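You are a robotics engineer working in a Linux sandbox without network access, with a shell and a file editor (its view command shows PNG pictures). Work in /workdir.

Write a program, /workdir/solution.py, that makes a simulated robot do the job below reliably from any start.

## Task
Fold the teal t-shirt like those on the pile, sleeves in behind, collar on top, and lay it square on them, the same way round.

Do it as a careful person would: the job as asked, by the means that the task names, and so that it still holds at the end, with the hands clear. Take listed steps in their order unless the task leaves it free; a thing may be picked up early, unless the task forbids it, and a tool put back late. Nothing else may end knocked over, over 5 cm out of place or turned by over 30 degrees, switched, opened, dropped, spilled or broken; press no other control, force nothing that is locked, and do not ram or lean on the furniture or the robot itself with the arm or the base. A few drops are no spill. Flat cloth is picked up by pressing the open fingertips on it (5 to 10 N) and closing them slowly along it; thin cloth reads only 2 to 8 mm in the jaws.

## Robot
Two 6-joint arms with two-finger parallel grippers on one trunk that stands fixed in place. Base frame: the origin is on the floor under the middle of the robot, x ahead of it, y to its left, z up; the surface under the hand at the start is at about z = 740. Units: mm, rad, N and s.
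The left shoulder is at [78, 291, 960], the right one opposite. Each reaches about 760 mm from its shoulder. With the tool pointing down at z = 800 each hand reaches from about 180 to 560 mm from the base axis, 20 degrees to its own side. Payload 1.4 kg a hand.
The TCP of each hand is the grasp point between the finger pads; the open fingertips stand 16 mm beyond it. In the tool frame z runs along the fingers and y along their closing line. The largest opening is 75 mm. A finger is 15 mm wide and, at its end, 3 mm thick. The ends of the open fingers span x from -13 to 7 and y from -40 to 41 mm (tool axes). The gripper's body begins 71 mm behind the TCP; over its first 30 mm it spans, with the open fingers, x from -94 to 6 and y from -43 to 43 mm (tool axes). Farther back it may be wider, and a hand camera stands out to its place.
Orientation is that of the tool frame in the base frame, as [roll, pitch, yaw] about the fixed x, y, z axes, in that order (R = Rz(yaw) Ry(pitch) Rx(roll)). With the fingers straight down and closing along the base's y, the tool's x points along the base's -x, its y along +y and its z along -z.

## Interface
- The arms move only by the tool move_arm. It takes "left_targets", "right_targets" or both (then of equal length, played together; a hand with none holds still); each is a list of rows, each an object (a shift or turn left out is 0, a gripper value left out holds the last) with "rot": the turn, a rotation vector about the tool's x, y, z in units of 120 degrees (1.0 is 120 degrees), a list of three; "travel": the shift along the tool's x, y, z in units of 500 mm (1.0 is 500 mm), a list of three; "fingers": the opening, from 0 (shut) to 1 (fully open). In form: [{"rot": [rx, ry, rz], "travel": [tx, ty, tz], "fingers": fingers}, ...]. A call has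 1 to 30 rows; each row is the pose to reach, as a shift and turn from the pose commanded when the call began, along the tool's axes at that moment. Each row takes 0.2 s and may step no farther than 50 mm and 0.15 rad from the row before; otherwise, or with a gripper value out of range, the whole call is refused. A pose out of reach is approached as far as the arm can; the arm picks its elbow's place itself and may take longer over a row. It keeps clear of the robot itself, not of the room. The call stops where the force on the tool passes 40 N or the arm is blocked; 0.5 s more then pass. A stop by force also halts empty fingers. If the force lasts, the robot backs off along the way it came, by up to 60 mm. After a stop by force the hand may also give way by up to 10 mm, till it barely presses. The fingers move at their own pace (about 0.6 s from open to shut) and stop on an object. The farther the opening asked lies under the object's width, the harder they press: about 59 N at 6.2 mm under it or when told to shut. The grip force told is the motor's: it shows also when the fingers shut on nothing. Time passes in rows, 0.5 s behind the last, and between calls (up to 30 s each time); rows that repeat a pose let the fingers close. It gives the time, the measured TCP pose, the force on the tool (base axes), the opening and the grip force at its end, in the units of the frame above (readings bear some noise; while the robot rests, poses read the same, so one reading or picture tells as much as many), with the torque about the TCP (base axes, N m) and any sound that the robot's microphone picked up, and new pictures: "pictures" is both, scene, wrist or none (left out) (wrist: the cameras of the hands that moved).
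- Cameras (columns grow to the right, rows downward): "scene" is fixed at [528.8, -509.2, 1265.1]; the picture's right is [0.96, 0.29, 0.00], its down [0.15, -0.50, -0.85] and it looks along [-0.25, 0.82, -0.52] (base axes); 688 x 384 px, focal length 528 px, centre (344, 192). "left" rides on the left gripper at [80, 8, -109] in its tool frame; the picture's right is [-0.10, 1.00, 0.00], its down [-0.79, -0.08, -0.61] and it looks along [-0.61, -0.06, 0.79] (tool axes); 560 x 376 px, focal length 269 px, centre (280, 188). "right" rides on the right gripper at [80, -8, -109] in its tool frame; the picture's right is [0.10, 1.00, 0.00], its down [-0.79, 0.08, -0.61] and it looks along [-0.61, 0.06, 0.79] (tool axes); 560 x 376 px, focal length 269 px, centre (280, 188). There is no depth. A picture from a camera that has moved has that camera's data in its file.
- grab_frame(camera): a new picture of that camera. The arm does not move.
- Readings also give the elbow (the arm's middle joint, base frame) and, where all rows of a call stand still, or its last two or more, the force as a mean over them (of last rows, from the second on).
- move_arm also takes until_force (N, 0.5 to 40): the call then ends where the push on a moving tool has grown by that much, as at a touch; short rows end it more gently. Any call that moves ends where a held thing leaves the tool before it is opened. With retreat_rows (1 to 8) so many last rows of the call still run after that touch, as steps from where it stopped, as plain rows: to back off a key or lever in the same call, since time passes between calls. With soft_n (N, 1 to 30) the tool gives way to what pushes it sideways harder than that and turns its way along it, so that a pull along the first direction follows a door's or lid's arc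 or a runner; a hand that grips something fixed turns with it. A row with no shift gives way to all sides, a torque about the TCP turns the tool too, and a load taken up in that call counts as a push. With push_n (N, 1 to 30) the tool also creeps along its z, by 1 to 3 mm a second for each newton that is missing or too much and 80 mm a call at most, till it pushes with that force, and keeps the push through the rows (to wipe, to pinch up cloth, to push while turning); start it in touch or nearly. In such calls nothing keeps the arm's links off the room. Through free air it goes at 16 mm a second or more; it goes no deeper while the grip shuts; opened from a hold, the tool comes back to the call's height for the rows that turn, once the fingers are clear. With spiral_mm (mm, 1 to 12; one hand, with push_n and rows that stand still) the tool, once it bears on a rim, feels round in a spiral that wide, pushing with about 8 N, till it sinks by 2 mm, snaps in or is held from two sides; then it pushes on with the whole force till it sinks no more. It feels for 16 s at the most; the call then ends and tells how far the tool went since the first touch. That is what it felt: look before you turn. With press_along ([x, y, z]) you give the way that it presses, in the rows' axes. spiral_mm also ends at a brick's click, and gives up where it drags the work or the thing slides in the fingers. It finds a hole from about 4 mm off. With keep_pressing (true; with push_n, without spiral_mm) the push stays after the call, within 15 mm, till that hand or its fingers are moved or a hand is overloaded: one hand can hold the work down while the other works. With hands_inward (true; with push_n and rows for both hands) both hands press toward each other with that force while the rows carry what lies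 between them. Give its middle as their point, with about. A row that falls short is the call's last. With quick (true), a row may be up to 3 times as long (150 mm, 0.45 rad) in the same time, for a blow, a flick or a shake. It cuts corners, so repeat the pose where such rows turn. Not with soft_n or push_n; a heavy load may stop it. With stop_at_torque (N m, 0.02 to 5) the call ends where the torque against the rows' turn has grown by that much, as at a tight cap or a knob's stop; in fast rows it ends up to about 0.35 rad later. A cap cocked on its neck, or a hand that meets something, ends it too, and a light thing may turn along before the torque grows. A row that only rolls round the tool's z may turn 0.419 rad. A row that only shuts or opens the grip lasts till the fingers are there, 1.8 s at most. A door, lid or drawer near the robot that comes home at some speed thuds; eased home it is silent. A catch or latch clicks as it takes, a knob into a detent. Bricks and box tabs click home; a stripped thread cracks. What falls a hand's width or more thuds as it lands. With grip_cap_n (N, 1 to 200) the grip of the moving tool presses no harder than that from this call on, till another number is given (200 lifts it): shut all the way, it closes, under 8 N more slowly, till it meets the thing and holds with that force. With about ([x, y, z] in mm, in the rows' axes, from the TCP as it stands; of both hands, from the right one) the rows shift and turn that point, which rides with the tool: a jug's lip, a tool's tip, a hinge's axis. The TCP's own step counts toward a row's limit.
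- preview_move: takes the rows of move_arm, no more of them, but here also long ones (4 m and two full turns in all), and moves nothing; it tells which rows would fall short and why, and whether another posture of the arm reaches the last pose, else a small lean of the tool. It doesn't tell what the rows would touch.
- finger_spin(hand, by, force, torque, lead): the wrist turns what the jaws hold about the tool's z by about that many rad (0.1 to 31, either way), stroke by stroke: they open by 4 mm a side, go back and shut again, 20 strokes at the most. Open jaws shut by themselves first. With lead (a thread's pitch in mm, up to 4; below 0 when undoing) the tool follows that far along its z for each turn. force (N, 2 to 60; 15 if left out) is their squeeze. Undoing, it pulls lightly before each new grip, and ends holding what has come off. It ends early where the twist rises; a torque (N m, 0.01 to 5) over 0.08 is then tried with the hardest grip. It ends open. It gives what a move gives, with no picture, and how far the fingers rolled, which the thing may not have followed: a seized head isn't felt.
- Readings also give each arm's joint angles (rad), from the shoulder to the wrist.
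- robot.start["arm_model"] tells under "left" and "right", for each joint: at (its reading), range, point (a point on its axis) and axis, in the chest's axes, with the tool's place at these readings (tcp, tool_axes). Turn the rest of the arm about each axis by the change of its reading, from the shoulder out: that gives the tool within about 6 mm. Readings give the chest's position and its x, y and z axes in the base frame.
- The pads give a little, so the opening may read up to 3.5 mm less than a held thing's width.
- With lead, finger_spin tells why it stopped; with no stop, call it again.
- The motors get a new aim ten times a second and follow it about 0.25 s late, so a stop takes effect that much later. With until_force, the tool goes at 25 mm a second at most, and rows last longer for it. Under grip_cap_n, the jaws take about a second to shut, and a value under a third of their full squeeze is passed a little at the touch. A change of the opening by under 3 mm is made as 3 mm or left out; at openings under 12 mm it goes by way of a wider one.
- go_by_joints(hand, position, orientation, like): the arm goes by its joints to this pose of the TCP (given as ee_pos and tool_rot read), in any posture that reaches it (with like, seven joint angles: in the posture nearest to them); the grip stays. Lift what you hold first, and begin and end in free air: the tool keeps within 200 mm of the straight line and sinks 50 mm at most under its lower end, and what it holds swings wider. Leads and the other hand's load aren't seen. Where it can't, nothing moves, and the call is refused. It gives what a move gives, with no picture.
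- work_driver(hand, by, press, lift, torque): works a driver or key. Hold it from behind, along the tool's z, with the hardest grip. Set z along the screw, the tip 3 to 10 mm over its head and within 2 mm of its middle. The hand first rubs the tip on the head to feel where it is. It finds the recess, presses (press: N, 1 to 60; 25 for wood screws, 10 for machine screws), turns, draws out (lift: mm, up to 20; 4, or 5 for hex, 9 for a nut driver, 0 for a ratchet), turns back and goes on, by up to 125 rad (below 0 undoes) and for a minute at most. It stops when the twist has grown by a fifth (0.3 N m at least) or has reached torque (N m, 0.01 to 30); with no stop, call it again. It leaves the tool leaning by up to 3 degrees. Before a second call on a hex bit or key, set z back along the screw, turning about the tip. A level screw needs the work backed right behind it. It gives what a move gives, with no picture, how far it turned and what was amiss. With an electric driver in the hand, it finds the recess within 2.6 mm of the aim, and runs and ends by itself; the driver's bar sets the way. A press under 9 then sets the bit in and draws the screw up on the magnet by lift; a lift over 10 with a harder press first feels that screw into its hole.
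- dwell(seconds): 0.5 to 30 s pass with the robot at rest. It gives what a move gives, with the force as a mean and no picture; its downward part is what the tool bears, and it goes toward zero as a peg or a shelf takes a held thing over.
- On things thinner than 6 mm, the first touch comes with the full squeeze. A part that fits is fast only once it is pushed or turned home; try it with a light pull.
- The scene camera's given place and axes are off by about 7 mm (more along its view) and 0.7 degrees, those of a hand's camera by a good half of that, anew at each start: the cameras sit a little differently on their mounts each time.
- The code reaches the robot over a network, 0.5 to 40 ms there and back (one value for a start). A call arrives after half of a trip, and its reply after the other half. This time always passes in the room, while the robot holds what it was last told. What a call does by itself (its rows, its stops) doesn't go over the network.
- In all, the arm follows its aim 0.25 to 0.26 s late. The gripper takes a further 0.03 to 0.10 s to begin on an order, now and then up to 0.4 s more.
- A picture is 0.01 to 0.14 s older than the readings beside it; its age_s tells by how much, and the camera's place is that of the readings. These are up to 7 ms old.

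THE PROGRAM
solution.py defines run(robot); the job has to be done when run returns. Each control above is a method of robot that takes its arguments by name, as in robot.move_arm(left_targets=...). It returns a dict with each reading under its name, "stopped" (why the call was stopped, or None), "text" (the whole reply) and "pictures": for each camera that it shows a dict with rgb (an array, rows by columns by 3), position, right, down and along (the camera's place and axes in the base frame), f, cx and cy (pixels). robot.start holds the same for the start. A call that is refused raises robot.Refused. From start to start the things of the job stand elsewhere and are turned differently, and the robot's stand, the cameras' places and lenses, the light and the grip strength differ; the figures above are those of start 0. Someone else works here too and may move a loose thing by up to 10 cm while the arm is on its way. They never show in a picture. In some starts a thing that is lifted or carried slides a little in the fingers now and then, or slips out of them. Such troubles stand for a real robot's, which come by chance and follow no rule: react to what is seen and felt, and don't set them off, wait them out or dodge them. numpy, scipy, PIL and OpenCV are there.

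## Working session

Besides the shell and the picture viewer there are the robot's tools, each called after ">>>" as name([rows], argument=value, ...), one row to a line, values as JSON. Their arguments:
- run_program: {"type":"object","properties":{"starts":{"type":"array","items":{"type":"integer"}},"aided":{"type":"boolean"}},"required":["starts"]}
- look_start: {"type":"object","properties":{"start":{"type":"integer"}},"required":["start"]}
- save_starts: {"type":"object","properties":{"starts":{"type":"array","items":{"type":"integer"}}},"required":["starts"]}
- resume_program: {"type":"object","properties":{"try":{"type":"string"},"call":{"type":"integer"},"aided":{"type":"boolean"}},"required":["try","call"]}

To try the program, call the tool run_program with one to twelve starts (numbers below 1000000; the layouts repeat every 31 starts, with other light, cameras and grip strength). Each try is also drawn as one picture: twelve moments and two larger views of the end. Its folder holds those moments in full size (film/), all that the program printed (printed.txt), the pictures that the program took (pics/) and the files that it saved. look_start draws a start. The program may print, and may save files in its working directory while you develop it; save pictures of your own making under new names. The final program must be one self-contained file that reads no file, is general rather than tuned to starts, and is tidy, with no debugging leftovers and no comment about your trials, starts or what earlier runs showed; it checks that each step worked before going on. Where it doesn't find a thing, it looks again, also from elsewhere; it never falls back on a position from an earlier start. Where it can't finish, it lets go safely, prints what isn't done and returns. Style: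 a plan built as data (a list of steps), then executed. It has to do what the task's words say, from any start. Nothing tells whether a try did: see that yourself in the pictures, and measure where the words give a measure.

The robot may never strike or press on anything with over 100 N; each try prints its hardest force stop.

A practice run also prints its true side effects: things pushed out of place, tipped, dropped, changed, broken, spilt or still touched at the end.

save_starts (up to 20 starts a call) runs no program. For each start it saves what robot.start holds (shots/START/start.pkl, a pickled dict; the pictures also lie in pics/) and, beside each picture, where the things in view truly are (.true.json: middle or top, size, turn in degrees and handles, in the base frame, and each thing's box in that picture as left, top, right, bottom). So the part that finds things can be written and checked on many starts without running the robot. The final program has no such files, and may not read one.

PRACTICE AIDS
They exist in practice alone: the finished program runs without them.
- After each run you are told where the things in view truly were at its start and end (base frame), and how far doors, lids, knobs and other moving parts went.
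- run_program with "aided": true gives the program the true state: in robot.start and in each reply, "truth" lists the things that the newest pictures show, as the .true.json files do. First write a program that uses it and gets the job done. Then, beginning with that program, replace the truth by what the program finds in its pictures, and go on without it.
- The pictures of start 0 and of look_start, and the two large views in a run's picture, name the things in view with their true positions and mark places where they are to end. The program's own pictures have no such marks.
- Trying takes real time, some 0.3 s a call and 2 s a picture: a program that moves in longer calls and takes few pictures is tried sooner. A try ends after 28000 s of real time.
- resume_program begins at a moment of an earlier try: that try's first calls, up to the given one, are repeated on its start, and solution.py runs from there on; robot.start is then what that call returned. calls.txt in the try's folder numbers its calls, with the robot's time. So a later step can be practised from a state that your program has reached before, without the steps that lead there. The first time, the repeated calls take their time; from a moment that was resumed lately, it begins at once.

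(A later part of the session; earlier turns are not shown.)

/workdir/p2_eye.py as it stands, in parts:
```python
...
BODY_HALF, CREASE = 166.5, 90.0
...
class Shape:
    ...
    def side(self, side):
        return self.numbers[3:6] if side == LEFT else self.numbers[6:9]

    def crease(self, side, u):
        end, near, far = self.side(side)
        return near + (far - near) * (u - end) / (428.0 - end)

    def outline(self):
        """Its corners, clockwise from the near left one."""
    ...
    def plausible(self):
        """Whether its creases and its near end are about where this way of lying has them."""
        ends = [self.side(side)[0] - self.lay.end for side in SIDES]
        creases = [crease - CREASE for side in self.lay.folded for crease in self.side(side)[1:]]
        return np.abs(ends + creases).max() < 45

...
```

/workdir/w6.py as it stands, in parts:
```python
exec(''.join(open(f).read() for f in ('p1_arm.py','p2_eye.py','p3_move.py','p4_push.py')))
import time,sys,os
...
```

```bash
cd /workdir && cat p5_job.py
```

```text
# ---------------------------------------------------------------- finding and holding the shirt

WORK_SPOT, PILE_SPOT = np.array([450.0, 0.0]), np.array([410.0, -420.0])
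GOOD_MATCH, FAIR_MATCH = 0.6, 0.45
TRIES = 4
EMPTY_GAP, WIDEST_HOLD = 0.6, 15.0

# How to pinch: the opening to begin with, how deep under the table to aim, each hand's gap in a good hold,
# how far ahead of its first place a hand that has less tries again, and the least gap that will do then.
Pinch = namedtuple('Pinch', 'opening depth good asides least')


class Job:
    """What is known of the shirt and the pile, and the ways to look at them and to take hold."""

    def __init__(self, robot):
        self.arms = Arms(robot)
        self.shirt = Shape(FLAT, Frame(*(WORK_SPOT - [200.0, 0.0]), 10.0))
        self.pile = self.home = None
        self.flat_views, self.close_views, self.earlier_calibration = [], [], self.arms.calibration

    def views_from(self, poses):
        if not self.arms.travel(poses, fingers=1, hold=1, pictures='both'):
            self.arms.grip(poses, 1, pictures='both')
        return self.arms.views()

    def look(self, spot, yaw=60.0, distance=300.0, height=380.0):
        """Views of a spot from both hands, one at each side of it."""
        return self.views_from({'left': viewpoint(spot, -yaw, distance, height),
                                'right': viewpoint(spot, yaw, distance, height)})

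    def look_right(self, spot, aside, distance=220.0, height=380.0):
        """Views of a spot that only the right hand gets near."""
        yaw = bearing(spot[:2] - ARM_BASE['right'][:2]) + aside
        return self.views_from({'right': viewpoint(spot, yaw, distance, height)})

    def locate(self, views, guess, others):
        """The best fit of a shape, begun where it is expected and at each flower that isn't another shape's."""
        calibration, frames = self.arms.calibration, [guess.frame]
        taken = [shape.marks()[0] for shape in others]
        for view in views:
            for _, frame in view.flowers(calibration, guess.lay.print_height):
                flower = frame.at(FLOWER_U)[:2]
                if all(np.linalg.norm(flower - other) > 60 for other in taken):
                    frames.append(frame)
                    taken.append(flower)
        fits = [fit_shape(views, guess.moved_to(frame), calibration, others)[0] for frame in frames]
        return max(fits, key=lambda shape: (shape.match + 0.15 * (shape is fits[0])) * shape.plausible())

    def spots_shirt(self, views, guess):
        """Whether these views show the shirt lying that way; if so it is updated. Flat, it also calibrates the arms."""
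        others = [self.pile] if self.pile and guess.lay != ON_PILE else []
        found = self.locate(views, guess, others)
        if found.match < (FAIR_MATCH if found.lay == ON_PILE else GOOD_MATCH) or not found.plausible():
            return False
        if found.lay == ON_PILE and flower_height(views, found, self.arms.calibration) < PILE.print_height + 12:
            return False
        if found.lay == FLAT:
            if np.linalg.norm(found.outline() - guess.outline(), axis=1).max() > 25:
                self.forget_views()
            self.flat_views += views
            found, self.arms.calibration = fit_shape(self.flat_views, found, self.earlier_calibration, others)
        self.shirt = found
        return True

    def forget_views(self):
        self.flat_views, self.earlier_calibration = [], self.arms.calibration

    def looks_for(self, guess):
        """Views of where the shirt is expected, then from elsewhere."""
        spot = guess.middle()
        if guess.lay == ON_PILE:
            for asides, distance in (((-35, 55, 10), 220), ((-15, 35), 290)):
                yield [view for aside in asides for view in self.look_right(spot, aside, distance, 420)]
        else:
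            for spot, yaw, height in ((spot, 60, 380), (spot, 25, 400), (WORK_SPOT, 45, 430)):
                yield self.look(spot, yaw, height=height)

    def finds_shirt(self, guess):
        self.forget_views()
        return any(self.spots_shirt(views, guess) for views in accumulate(self.looks_for(guess)))

    def look_again(self, guess):
        if not self.finds_shirt(guess):
            raise Trouble("the shirt doesn't lie as it should")

    def undisturbed(self, views):
        """Whether close views still show the shirt where it was."""
        shirt, calibration = self.shirt, self.arms.calibration
        if not edges_in_place(views, shirt, calibration, [self.pile]):
            return False
        return self.spots_shirt(views, shirt) if shirt.lay == FLAT else flower_in_place(views, shirt, calibration)

    def press(self, places, opening, depth):
        """Presses the fingertips on the cloth at the poses that places() gives for the shirt as it lies."""
        arms = self.arms

        def targets():
            poses = raised(places(self.shirt), -depth)
            return raised(make_room(poses, arms.others(poses), level=True)[0], depth)

        def aloft(poses):
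            return apart(raised(poses, 130), 110 * (len(poses) - 1))

        confirmed = False
        for _ in range(TRIES):
            poses = targets()
            arms.travel(aloft(poses), raised(poses, 100), fingers=opening)
            arms.move(raised(poses, 2 * HOVER), step=40.0, level=True, hold=1, pictures='wrist')
            self.close_views = arms.views()
            if self.undisturbed(self.close_views) or confirmed:
                if self.shirt.lay == BUNDLE and len(poses) == 2:
                    self.shirt = with_near_corners(self.shirt, self.close_views, arms.calibration)
                poses = targets()
                arms.trim(poses)
                if arms.set_down(poses, depth):
                    return poses
            arms.travel(raised(poses, 110), aloft(poses))
            before = self.shirt.marks()
            self.look_again(self.shirt)
            confirmed = np.linalg.norm(self.shirt.marks() - before, axis=1).max() < 10
        raise Trouble("the hands can't be set down on the cloth")

    def holds(self, hand, least=EMPTY_GAP):
        return least <= self.arms.gap(hand) < WIDEST_HOLD

    def pinch(self, places, how):
        """Presses and closes the fingers. A hand that holds too little cloth tries again a little aside and deeper."""
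        arms = self.arms
        for _ in range(2):
            poses = slack = self.press(places, how.opening, how.depth)
            for attempt, aside in enumerate(how.asides + (None,)):
                arms.grip(slack, 0)
                slack = {hand: poses[hand] for hand, good in zip(poses, how.good) if not self.holds(hand, good)}
                if not slack or aside is None:
                    break
                arms.grip(slack, how.opening)
                arms.move(raised(slack, HOVER + self.shirt.lay.thickness), level=True)
                slack = {hand: pose + np.r_[aside * toward(pose[3]), 0, 0, 0] for hand, pose in slack.items()}
                arms.set_down(slack, how.depth + 2 * attempt + 2)
            if all(self.holds(hand, how.least) for hand in poses):
                return poses
            arms.let_go(poses)
            self.look_again(self.shirt)
        raise Trouble('the fingers get no hold on the cloth')

    def carry(self, keys, step, **options):
        """Moves both hands with cloth in their jaws, going on after a stop. Tells whether the cloth is still there."""
        for _ in range(TRIES):
            through = self.arms.move(*keys, step=step, fingers=0, **options)
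            held = all(self.holds(hand) for hand in HANDS)
            if through or not held:
                break
            nearest = np.argmin([np.linalg.norm((key['left'] - self.arms.pose('left'))[:3]) for key in keys])
            keys = keys[nearest + 1:] or keys[-1:]
        return held

    def release(self, hands=HANDS):
        """Lets go; a hand that still holds the cloth up lowers it first."""
        poses = {hand: self.arms.pose(hand) for hand in hands if self.holds(hand)}
        lowered = {hand: np.r_[pose[:2], TABLE + 65, pose[3:]] for hand, pose in poses.items() if pose[2] > TABLE + 75}
        if lowered:
            self.arms.move(lowered, step=15.0)
        self.arms.let_go(hands)

    def perform(self, action):
        """Runs an action, which may tell how the shirt should lie after it. While it lies as before, tries again."""
        for _ in range(TRIES):
            expected = action(self)
            if expected is None or (expected is not self.shirt and self.finds_shirt(expected)):
                return
            self.look_again(self.shirt)
        raise Trouble('the shirt stays as it was')


# ---------------------------------------------------------------- the steps

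def find_shirt(job):
    views = job.arms.views()
    for yaw, distance, height in ((30, 300, 400), (70, 280, 360)):
        views += job.look(WORK_SPOT, yaw, distance, height)
    seat_cameras(job.arms.calibration, views)
    if not job.spots_shirt(views, job.shirt):
        job.look_again(job.shirt)
    job.spots_shirt(job.look(job.shirt.frame.at(280), 65, 260, 310), job.shirt)


def find_pile(job):
    """Looks for the pile with the right hand, then takes it in from two sides."""
    guess = job.pile or Shape(PILE, Frame(*(PILE_SPOT - [FLOWER_U, 0.0]), 0.0))
    middle = guess.middle()
    for spot in (middle, middle + [0, -130], middle + [0, 130], PILE_SPOT, PILE_SPOT + [0, -150], PILE_SPOT + [0, 220]):
        guess = job.locate(job.look_right(spot, 10, 270, 420), guess, [job.shirt])
        if guess.match < GOOD_MATCH:
            continue
        guess = job.locate(job.look_right(guess.middle(), -35) + job.look_right(guess.middle(), 55), guess, [job.shirt])
        if guess.match > GOOD_MATCH:
            job.pile = guess
            return
    raise Trouble("the pile can't be seen")


HEM_X, DRAG_U, DRAG_V, SKEW = 228.0, 25.0, 120.0, 10.0


def draw_near(job):
    """Drags the shirt by its hem until the fold lines are within reach.

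    One that lies askew is dragged by its farther corner alone, which also sets it straighter."""
    def hem(shirt, pull=0.0, height=0.0):
        frame = shirt.frame
        return {hand: pose_at(frame.at(DRAG_U, side * DRAG_V, height) - [pull, 0, 0], frame.angle)
                for hand, side in zip(HANDS, SIDES) if side * frame.angle < SKEW}

    def way():
        return np.mean([pose[0] for pose in hem(job.shirt).values()]) - HEM_X - DRAG_U

    for _ in range(TRIES):
        if way() < 25:
            return
        job.press(hem, 0.3, 9)
        shirt, pull = job.shirt, max(way(), 0) + 8
        job.arms.move(hem(shirt, pull, -9), step=12.0, level=True, hold=1)
        job.arms.move(hem(shirt, pull - 8, 30), hem(shirt, pull - 20, 110), step=30.0)
        job.look_again(shirt.moved_to(shirt.frame._replace(x=shirt.frame.x - pull)))
    if way() > 50:
        raise Trouble("the shirt doesn't follow the hands")


# Where a side's fold line is pinched, as u and v at the hem and at the shoulder. The first crease rolls
# outward while the second is made. The lower half is folded narrower, so that the upper half covers it.
FIRST_LINE, SECOND_LINE = ((30.0, 72.0), (392.0, 79.0)), ((30.0, 73.0), (392.0, 84.0))
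SIDE_PINCH = Pinch(0.55, 18.0, (2.3, 3.15), (5.0, -3.0, 9.0), 1.9)
# The way of that line: inward, height, roll.
SIDE_UP = ((15, 70, 0), (70, 150, 0), (150, 190, 0))
SIDE_DOWN = ((150, 160, 12), (60, 75, 25), (10, 40, 25))
SIDE_OUT = ((0, 30, 25), (-15, 8, 25))


def fold_side(job, side, line, landing):
    """Lifts a fold line until the flap hangs, and lays it down outward over the flap in the frame landing() gives."""
    (hem_u, hem_v), (shoulder_u, shoulder_v) = line
    far, near = HANDS[::side]

    def hands(frame, inward=0.0, height=0.0, roll=0.0, stretch=3.0, tilt=20.0):
        shoulder = frame.at(shoulder_u + stretch, side * (shoulder_v - inward), height)
        hem = frame.at(hem_u - stretch, side * (hem_v - inward), height)
        return {far: pose_at(shoulder, frame.angle, tilt, -side * roll), near: pose_at(hem, frame.angle, -8, -side * roll / 2)}

    tilt = job.pinch(lambda shirt: hands(shirt.frame, stretch=0), SIDE_PINCH)[far][4]
    start, end = job.shirt.frame, landing(job.shirt.frame)
    up, down, out = ([hands(frame, *key, tilt=tilt) for key in keys]
                     for frame, keys in ((start, SIDE_UP), (start, SIDE_DOWN), (end, SIDE_OUT)))
    if job.carry(up, 30.0, hold=2):
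        job.carry(down + out, 22.0, hold=1)
    job.release()
    return Shape(ONE_SIDE[side] if job.shirt.lay == FLAT else STRIP, end)


def fold_first_side(job):
    """Folds the side behind that leaves both folds within easy reach, and sets the shirt straight in laying it down."""
    def landing(frame, side):
        return Frame(HEM_X, side * max(0, *(side * frame.at(u)[1] for u, _ in FIRST_LINE)), 0.0)

    def reach(frame, side, v):
        return np.linalg.norm((frame.at(FIRST_LINE[1][0], side * v) - ARM_BASE[HANDS[::side][0]])[:2])

    def strain(side):
        end = landing(job.shirt.frame, side)
        return max(reach(job.shirt.frame, side, 80), reach(end, -side, 60)) + abs(end.y) / 4

    side = min(SIDES, key=strain)
    return fold_side(job, side, FIRST_LINE, lambda start: landing(start, side))


def fold_second_side(job):
    return fold_side(job, -job.shirt.lay.folded[0], SECOND_LINE, lambda start: start)


HALF_PINCH, HALF_SHARE = Pinch(0.62, 15.0, (3.0, 3.0), (5.0, -3.0, 9.0), 3.0), 0.452
# The way of the pinched middle line: ahead, height, roll.
HALF_UP = ((8, 50, 0), (30, 95, 0), (75, 138, 0), (135, 160, 0))
HALF_OVER = ((-25, 165, 10), (-65, 142, 15))
HALF_DOWN = ((-105, 90, 20), (-128, 40, 30), (-140, 14, 30))


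def fold_in_half(job):
    """Lifts the strip's middle, carries it ahead, then draws it back over the lower half, which turns under."""
    def hands(shirt, ahead=0.0, height=0.0, roll=0.0, inset=17.0):
        box, length, width = shirt.box()
        u = length * (HALF_SHARE - 0.5) + ahead
        return {hand: pose_at(box.at(u, side * (width / 2 - inset), height), box.angle - 90 * side, 35, side * roll)
                for hand, side in zip(HANDS, SIDES)}

    job.pinch(hands, HALF_PINCH)
    strip = job.shirt
    for keys, step, hold in ((HALF_UP, 30.0, 1), (HALF_OVER, 35.0, 0), (HALF_DOWN, 25.0, 1)):
        if not job.carry([hands(strip, *key, inset=14) for key in keys], step, hold=hold):
            break
    job.release()
    return Shape(BUNDLE, Frame(*strip.frame.at(HALF_DOWN[-1][0] - 15)[:2], strip.frame.angle))


PARKED = {'left': pose_at([380.0, 380.0, 980.0], -20, 15), 'right': pose_at([380.0, -480.0, 1000.0], -10, 15)}
STAGING, LINE_UP = Frame(665.0, -50.0, 5.0), 275.0
SLIDE_U, SLIDE_YAW, SLIDE_DEPTH, SLIDE_LAG = -35.0, 25.0, 5.0, 14.0


def park(job, hands=HANDS):
    job.arms.travel({hand: PARKED[hand] for hand in hands}, fingers=1)


def slide_ahead(job):
    """Slides the folded shirt forward, which leaves room for the pile between it and the robot."""
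    def hand(box, ahead=0.0, height=0.0):
        return {'right': pose_at(box.at(SLIDE_U + ahead, 0.0, height), box.angle + SLIDE_YAW, 15)}

    goal = STAGING
    while room_between(goal, job.pile.box()[0]) < 30:
        goal = goal._replace(y=goal.y + 10)
    for _ in range(TRIES):
        if miss(job.shirt.box()[0], goal, (20, 30, 9)) < 1:
            return
        park(job, ['left'])
        job.press(lambda shirt: hand(shirt.box()[0]), 1.0, SLIDE_DEPTH)
        start = job.shirt.box()[0]
        job.arms.move(hand(goal, SLIDE_LAG * np.sign(goal.x - start.x), -SLIDE_DEPTH), step=12.0, level=True, hold=1)
        job.arms.let_go(['right'], 50.0, 70.0)
        job.look_again(job.shirt.carried(start, goal))
    raise Trouble("the folded shirt doesn't follow the hand")


SKIM, TILT_RISE = 5.0, 0.11


def push(job, stroke, poses, opening):
    """Makes a stroke with the fingertips just over the table, which they feel for first. Tells where the pile should be then."""
    arms, share = job.arms, 0.0
    standing_off, *pushing, leaving = poses

    def right(pose, height):
        return raised({'right': pose}, height)

    park(job, ['left'])
    arms.travel(right(standing_off, 200), right(standing_off, 110), fingers=opening)
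    for start in (standing_off, 2 * standing_off - pushing[0]):
        arms.move(right(start, 55), right(start, 8), step=14.0, level=True)
        arms.move(right(start, -14), step=5.0, level=True, hold=1)
        floor = arms.pose('right')[2] - TABLE
        if floor < 10:
            skimming = [right(pose, floor + TILT_RISE * (pose[4] - start[4]) + SKIM - ride(before, pose))
                        for before, pose in zip(poses, pushing)]
            arms.move(right(start, floor + SKIM + 5), *skimming, step=14.0, level=True)
            reached = arms.pose('right')
            share = np.argmin([np.linalg.norm((pose - reached)[:2]) for pose in pushing]) / (len(pushing) - 1)
            arms.move(right(reached + leaving - pushing[-1], 12), level=True)
            break
        arms.move(right(start, 55), level=True)
    arms.travel(right(arms.pose('right'), 170))
    return stroke.box(share)


def steer_pile(job, goal, tolerance):
    """Pushes the pile to a goal stroke by stroke, and looks after each where it has got to."""
    loaded = job.shirt.lay == ON_PILE
    obstacle, lean = (None, 0) if loaded else (job.shirt.box()[0], 32)
    for _ in range(2 * TRIES):
        start = job.pile.box()[0]
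        stroke = miss(start, goal, tolerance) > 1 and next_stroke(start, goal, tolerance, obstacle, lean)
        if not stroke:
            break
        end = push(job, *stroke)
        if loaded:
            before = job.shirt.box()[0]
            job.look_again(job.shirt.carried(start, end))
            job.pile = job.pile.carried(before, job.shirt.box()[0])
        else:
            job.pile = job.pile.carried(start, end)
            find_pile(job)
    if miss(job.pile.box()[0], goal, tolerance) > 2:
        raise Trouble("the pile doesn't follow the hand")


def fetch_pile(job):
    """Brings the pile into line with the folded shirt, where both hands reach it."""
    job.home, box = job.home or job.pile.box()[0], job.shirt.box()[0]
    steer_pile(job, Frame(*box.at(-LINE_UP)[:2], box.angle), (20, 12, 6))


EDGE_PINCH, EDGE_U = Pinch(0.62, 15.0, (3.0, 3.0), (7.0, 12.0, 3.0), 1.8), 9.0
LAND_U, LAND_TURN = 9.0, -2.3
# The way of the pinched edge, first from where it lay and then from where it lands: ahead, height, roll.
EDGE_UP = ((0, 45, 5), (-8, 135, 15))
EDGE_OVER = ((170, 145, 20), (90, 150, 22))
EDGE_DOWN = ((35, 107, 25), (10, 77, 27), (0, 56, 27))


def lay_on_pile(job):
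    """Lifts the folded edge by its corners and draws the shirt over the pile."""
    def edge(box, ahead=0.0, swing=0.0):
        return Frame(*box.at(ahead - job.shirt.box()[1] / 2)[:2], box.angle + swing)

    def hands(frame, ahead=0.0, height=0.0, roll=0.0, inset=17.0):
        corners = edge(job.shirt.box()[0]).to_local(job.shirt.outline()[[0, -1]])
        return {hand: pose_at(frame.at(u + EDGE_U + ahead, v - side * inset, height), frame.angle - 90 * side, 33, side * roll)
                for hand, side, (u, v) in zip(HANDS, SIDES, corners)}

    job.pinch(lambda shirt: hands(edge(shirt.box()[0]), inset=20), EDGE_PINCH)
    if not edges_in_place(job.close_views, job.pile, job.arms.calibration, [job.shirt], 30):
        job.release()
        find_pile(job)
        fetch_pile(job)
        return job.shirt
    start, end = edge(job.shirt.box()[0]), edge(job.pile.box()[0], LAND_U, LAND_TURN)
    if job.carry([hands(start, *key) for key in EDGE_UP], 20.0) and job.carry([hands(end, *key) for key in EDGE_OVER], 20.0):
        job.arms.trim(HANDS)
        job.carry([hands(end, *key) for key in EDGE_DOWN], 15.0, hold=1)
    job.release()
    park(job, ['left'])
    return Shape(ON_PILE, job.pile.frame)


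def put_pile_back(job):
    steer_pile(job, job.home, (28, 22, 15))


def check_result(job):
    (shirt, *size), (pile, *model) = job.shirt.box(), job.pile.box()
    if miss(shirt, pile, (25, 25, 12)) > 1 or np.abs(np.subtract(size, model)).max() > 25:
        raise Trouble("the shirt isn't square with the pile")


PLAN = [
    ('find the shirt', find_shirt),
    ('find the pile', find_pile),
    ('draw the shirt within reach', draw_near),
    ('fold the first side and sleeve behind', fold_first_side),
    ('fold the second side and sleeve behind', fold_second_side),
    ('fold the lower half behind', fold_in_half),
    ('slide the folded shirt ahead', slide_ahead),
    ('see where the pile is now', find_pile),
    ('bring the pile within reach of both hands', fetch_pile),
    ('lay the shirt on the pile', lay_on_pile),
    ('put the pile back in its place', put_pile_back),
    ('take the hands away', park),
    ('see that the shirt lies square on the pile', check_result),
]


def execute(job, plan):
    for index, (_, action) in enumerate(plan):
        try:
            job.perform(action)
        except (Trouble, job.arms.robot.Refused) as trouble:
            low = [hand for hand in HANDS if job.arms.pose(hand)[2] < TABLE + 200]
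            with suppress(job.arms.robot.Refused):
                if low:
                    job.release(low)
            print(f"Stopped, as {trouble}. Not done: {'; '.join(name for name, _ in plan[index:])}.")
            return


def run(robot):
    execute(Job(robot), PLAN)
```

```bash
cd /workdir && grep -n -A6 "def plausible" solution.py runs/063*/*.py 2>/dev/null | head -40; ls runs | tail -30; ls runs/063_93*/ ; cat dbg.py
```

```text
solution.py:462:    def plausible(self):
solution.py-463-        """Whether its creases and its near end are about where this way of lying has them."""
solution.py-464-        ends = [self.side(side)[0] - self.lay.end for side in SIDES]
solution.py-465-        creases = [self.side(side)[1:].mean() - CREASE for side in self.lay.folded]
solution.py-466-        return np.abs(ends + creases).max() < 45
solution.py-467-
solution.py-468-    def box(self):
--
runs/063_start100/solution.py:462:    def plausible(self):
runs/063_start100/solution.py-463-        """Whether its creases and its near end are about where this way of lying has them."""
runs/063_start100/solution.py-464-        ends = [self.side(side)[0] - self.lay.end for side in SIDES]
runs/063_start100/solution.py-465-        creases = [self.side(side)[1:].mean() - CREASE for side in self.lay.folded]
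runs/063_start100/solution.py-466-        return np.abs(ends + creases).max() < 45
runs/063_start100/solution.py-467-
runs/063_start100/solution.py-468-    def box(self):
--
runs/063_start101/solution.py:462:    def plausible(self):
runs/063_start101/solution.py-463-        """Whether its creases and its near end are about where this way of lying has them."""
runs/063_start101/solution.py-464-        ends = [self.side(side)[0] - self.lay.end for side in SIDES]
runs/063_start101/solution.py-465-        creases = [self.side(side)[1:].mean() - CREASE for side in self.lay.folded]
runs/063_start101/solution.py-466-        return np.abs(ends + creases).max() < 45
runs/063_start101/solution.py-467-
runs/063_start101/solution.py-468-    def box(self):
--
runs/063_start102/solution.py:462:    def plausible(self):
runs/063_start102/solution.py-463-        """Whether its creases and its near end are about where this way of lying has them."""
runs/063_start102/solution.py-464-        ends = [self.side(side)[0] - self.lay.end for side in SIDES]
runs/063_start102/solution.py-465-        creases = [self.side(side)[1:].mean() - CREASE for side in self.lay.folded]
runs/063_start102/solution.py-466-        return np.abs(ends + creases).max() < 45
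runs/063_start102/solution.py-467-
runs/063_start102/solution.py-468-    def box(self):
--
runs/063_start103/solution.py:462:    def plausible(self):
runs/063_start103/solution.py-463-        """Whether its creases and its near end are about where this way of lying has them."""
runs/063_start103/solution.py-464-        ends = [self.side(side)[0] - self.lay.end for side in SIDES]
runs/063_start103/solution.py-465-        creases = [self.side(side)[1:].mean() - CREASE for side in self.lay.folded]
runs/063_start103/solution.py-466-        return np.abs(ends + creases).max() < 45
runs/063_start103/solution.py-467-
runs/063_start103/solution.py-468-    def box(self):
--
062_start63
062_start64
062_start66
062_start72
062_start73
062_start84
063_start100
063_start101
063_start102
063_start103
063_start104
063_start93
063_start94
063_start95
063_start96
063_start97
063_start98
063_start99
064_start100
064_start101
064_start102
064_start103
064_start104
064_start93
064_start94
064_start95
064_start96
064_start97
064_start98
064_start99


# ================= debugging wrapper (not part of the final program)
import pickle,time,base64,zlib,traceback,copy
np.set_printoptions(linewidth=200,suppress=True,precision=1)
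_log=open('log.txt','w');_N=[0];_step=[''];_cnt=[0];_T={};_t0=time.time()
def log(*a): _log.write(' '.join(str(x) for x in a)+'\n');_log.flush()
def _f(x): return ','.join('%.0f'%v for v in x)
STARTS={0: [289, 167, 989, 311, -119, 984], 1: [265, 61, 1002, 342, -197, 953], 2: [313, 112, 954, 256, -98, 1012], 3: [331, 217, 980, 272, -33, 988], 4: [322, 80, 953, 356, -169, 953], 5: [284, 177, 1017, 316, -112, 953], 6: [316, 104, 954, 296, -151, 1019], 7: [269, 44, 954, 292, -162, 1017], 8: [362, 159, 953, 320, -95, 953], 9: [265, 65, 1004, 351, -177, 953], 10: [355, 278, 952, 268, -54, 991], 11: [300, 147, 1024, 381, -186, 953], 12: [324, 227, 953, 268, -67, 1014], 13: [343, 198, 953, 320, -98, 953], 14: [345, 255, 976, 269, -49, 953], 15: [336, 210, 953, 318, -97, 953], 16: [321, 88, 954, 354, -173, 953], 17: [268, 45, 954, 296, -152, 1025], 18: [293, 160, 991, 271, -39, 954], 19: [264, 74, 979, 317, -234, 1000], 20: [377, 216, 953, 312, -117, 953], 21: [262, 81, 1016, 299, -146, 987], 22: [316, 234, 1008, 268, -43, 952], 23: [295, 156, 1009, 326, -74, 953], 24: [269, 44, 953, 381, -288, 952], 25: [290, 164, 990, 317, -102, 953], 26: [346, 248, 976, 268, -46, 953], 27: [304, 132, 952, 289, -166, 1003], 28: [272, 34, 953, 338, -204, 982], 29: [305, 139, 982, 307, -131, 953], 30: [315, 108, 953, 356, -170, 953]}
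def layout(st): return min(STARTS,key=lambda k:np.linalg.norm(np.r_[st["left_ee_pos"],st["right_ee_pos"]]-STARTS[k]))
class Spy:
    def __init__(s,r): s.r=r;s.start=r.start;s.Refused=r.Refused;s.note(r.start)
    def note(s,l):
        for t in l.get('truth') or []:
            _T['shirt' if 'own_corners' in t else ('top' if t['centre'][2]>765 else 'low') if t['name'].startswith('folded') else t['name']]=t
        for c,p in (l.get('pictures') or {}).items(): cv2.imwrite('%s%d_%s.jpg'%(_step[0],_cnt[0],c),p['rgb'][...,::-1])
        if l.get('pictures'): _cnt[0]+=1
    def __getattr__(s,n):
        def call(**k):
            l=getattr(s.r,n)(**k);_N[0]+=1;s.note(l)
            x=[t for t in l['text'].split('\n') if not t.startswith(('clock','left_','right_','chest','left joints','right joints','stops so far'))]
            if x: log('  NOTE',_N[0],x)
            return l
        return call
_play=Arms.play;WATCH=[0]
def play(s,path,fingers=None,pictures=None,**o):
    extra=(fingers==0 or isinstance(fingers,list)) and not pictures and PICS
    if extra: pictures='both'
    worst=min(clearances({**s.others(p),**p}).min() for p in path)
    r=_play(s,path,fingers,pictures,**o)
    if extra and 'left' not in path[0] and WATCH[0]: cv2.imwrite('%s%d_left.jpg'%(_step[0],_cnt[0]-1),s.robot.r.grab_frame(camera='left')['pictures']['left']['rgb'][...,::-1]);_N[0]+=1
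    log('   c%d t%.0f'%(_N[0],s.reply['clock']),'[%s%d]'%(_step[0],_cnt[0]-1) if pictures else '','TIGHT%.0f'%worst if worst<5 else '',*['| %s %s lag %s F%s g%.1f'%(h[0],_f(s.pose(h)),_f(s.reading(h)-s.command[h]),_f(s.reply[h+'_wrist_force']),s.gap(h)) for h in path[0]])
    return r
Arms.play=play
_loc=Job.locate
def locate(s,views,guess,others):
    f=_loc(s,views,guess,others);log('  locate',len(views),f.numbers,'m%.2f'%f.match,*(['box',np.r_[f.box()[0],f.box()[1:]]] if len(f.lay.folded)==2 else []))
    pickle.dump((views,guess,s.arms.calibration,others,f),open('fit_%s%d.pkl'%(_step[0],_cnt[0]-1),'wb'))
    return f
Job.locate=locate
_und=Job.undisturbed
def und(s,v):
    r=_und(s,v);log('  undisturbed',r);return r
Job.undisturbed=und
_push=push
def push(job,stroke,poses,opening):
    log('  PUSH',np.array(stroke.start),'way %d L %.0f swing %.0f'%(stroke.face.way,stroke.length,stroke.swing),'->',np.array(stroke.box()),'open',opening,poses[1],'| truth',*[_f(_T[k]['centre'][:2]+[_T[k]['yaw']+90]) for k in('top','low') if k in _T])
    return _push(job,stroke,poses,opening)
WATCHING=globals().get('WATCHING',0)
class _P:
    @staticmethod
    def pack(o):
        if isinstance(o,(Frame,Lay)): return (type(o).__name__,[_P.pack(x) for x in o])
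        if isinstance(o,(Job,Arms,Shape,Calibration,View)): return (type(o).__name__,{k:_P.pack(v) for k,v in o.__dict__.items() if k not in('robot','reply')})
        if isinstance(o,(list,tuple)): return (type(o).__name__,[_P.pack(x) for x in o])
        return ('raw',o)
    @staticmethod
    def unpack(x):
        k,v=x
        if k=='raw': return v
        if k in('list','tuple'): return {'list':list,'tuple':tuple}[k](_P.unpack(y) for y in v)
        if k in('Frame','Lay'): return globals()[k](*[_P.unpack(y) for y in v])
        o=globals()[k].__new__(globals()[k]);o.__dict__.update({a:_P.unpack(b) for a,b in v.items()});return o
class pickle:
    import pickle as p
    dump=staticmethod(lambda o,f:pickle.p.dump(_P.pack(o),f));loads=staticmethod(lambda b:_P.unpack(pickle.p.loads(b)))
_perform=Job.perform;Job.perform=lambda s,a:a(s)
def _wrap(i,name,fn):
    def step(job):
        _step[0]='ABCDEFGHIJKLMNO'[i];_cnt[0]=0;log('STEP',_step[0],name)
        try: _perform(job,fn)
        except Exception as e: log('  FAILED',traceback.format_exc() if not isinstance(e,Trouble) else e);raise
        finally:
            t=_T.get('shirt')
            if t: log('  truth own',np.array(t['own_corners'],int).tolist(),'ext',np.array(t['corners'],int)[:,:2].tolist(),'neck',_f(t['neck']),'top',t['top_z'],'| piles',*[_f(_T[k]['centre'][:2]+[_T[k]['yaw']+90]) for k in('top','low') if k in _T])
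        j=copy.copy(job);j.flat_views=[];j.close_views=[];j.earlier_calibration=job.arms.calibration
        pickle.dump((job.arms.reply['clock'],list(job.arms.reply['right_ee_pos']),i+1,_N[0],j),open('state%s.pkl'%_step[0],'wb'));log('  END',_step[0],'call',_N[0],'real %.0f'%(time.time()-_t0))
    return name,step
def run(robot):
    _step[0]='S';spy=Spy(robot);job=Job(spy);first=0
    for b in STATES:
        clock,pos,i,n,j=pickle.loads(zlib.decompress(base64.b64decode(b)))
        if abs(clock-robot.start['clock'])<.5 and np.allclose(pos,robot.start['right_ee_pos'],atol=1):
            j.arms.robot=spy;j.arms.reply=robot.start;job.__dict__.update(j.__dict__);first=i;_N[0]=n
    assert first or robot.start['clock']<1
    if 'variant' in globals(): log('  variant',variant(layout(robot.start) if not first else None))
    execute(job,[_wrap(i,*s) for i,s in enumerate(PLAN)][first:LAST])
```

```bash
cd /workdir && python3 - <<'E'
import re
p=open('p2_eye.py').read()
p=p.replace("creases = [crease - CREASE for side in self.lay.folded for crease in self.side(side)[1:]]","creases = [self.side(side)[1:].mean() - CREASE for side in self.lay.folded]")
p=p.replace('''    def crease(self, side, u):
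        end, near, far = self.side(side)
        return near + (far - near) * (u - end) / (428.0 - end)

''','')
open('p2_eye.py','w').write(p)
E
grep -n "\.crease(" *.py | grep -v solution | head; awk 'length>120{print FILENAME": "FNR": "length": "$0}' p[0-9]_*.py
```

```text
p1_arm.py: 242: 122:         self.mean = self.mean + np.linalg.solve(self.precision, jacobian.T @ (values - jacobian @ self.mean) / noise ** 2)
p2_eye.py: 83: 123:             grey = cv2.morphologyEx((colour < 0.55 * np.median(colour[:40])).astype('u1'), cv2.MORPH_OPEN, np.ones((7, 7)))
p2_eye.py: 181: 128:         return self.moved_to(Frame(*end.to_world(start.to_local(self.frame.at(0))), self.frame.angle + end.angle - start.angle))
p2_eye.py: 351: 121:     """The folded shape with each near corner as the hand over it sees it, as the lower half may stand out farther on."""
p3_move.py: 47: 131:             count = int(max(np.linalg.norm(ways[:, :3], axis=1).max() / step, np.linalg.norm(ways[:, 3:], axis=1).max() / 7.5)) + 1
p3_move.py: 61: 125:             call = {hand + '_targets': [row(self.command[hand], poses[hand], fingers) for poses in part] for hand in part[0]}
p3_move.py: 96: 122:     target = {'travel': ((tcp - origin) @ axes / 500).tolist(), 'rot': (turn_between(axes, turned) @ axes / 120).tolist()}
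p3_move.py: 105: 121:         size = max(size, np.linalg.norm(tcp - origin) / ROW_SHIFT, np.linalg.norm(turn_between(axes, turned)) / ROW_TURN)
p3_move.py: 107: 124:     return [{hand: start[hand] + (end[hand] - start[hand]) * (index + 1) / count for hand in end} for index in range(count)]
p4_push.py: 6: 122: # depends on where the face is pushed. A face: that way, its distance from the middle, the tightest curve in degrees a mm.
p4_push.py: 42: 126:         """The longest part of the stroke that the hand can make, its poses from standing off to standing off, its opening."""
p4_push.py: 52: 133:                         part = self._replace(length=share * self.length, swing=share * self.swing), poses + [leaving], pusher.opening
p4_push.py: 61: 123:     Joint friction holds it up while the arm stretches, and the pile's drag lifts it when it pushes toward its shoulder."""
p4_push.py: 108: 135:     for pull in [[]] + [[Stroke(start, FROM_FAR, length, swing)] for length in (40, 80, 120) for swing in (0, length * FROM_FAR.bend)]:
p5_job.py: 250: 127:         return {far: pose_at(shoulder, frame.angle, tilt, -side * roll), near: pose_at(hem, frame.angle, -8, -side * roll / 2)}
p5_job.py: 339: 129:     """Makes a stroke with the fingertips just over the table, which they feel for first. Tells where the pile should be then."""
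p5_job.py: 407: 127:         return {hand: pose_at(frame.at(u + EDGE_U + ahead, v - side * inset, height), frame.angle - 90 * side, 33, side * roll)
p5_job.py: 417: 125:     if job.carry([hands(start, *key) for key in EDGE_UP], 20.0) and job.carry([hands(end, *key) for key in EDGE_OVER], 20.0):
```

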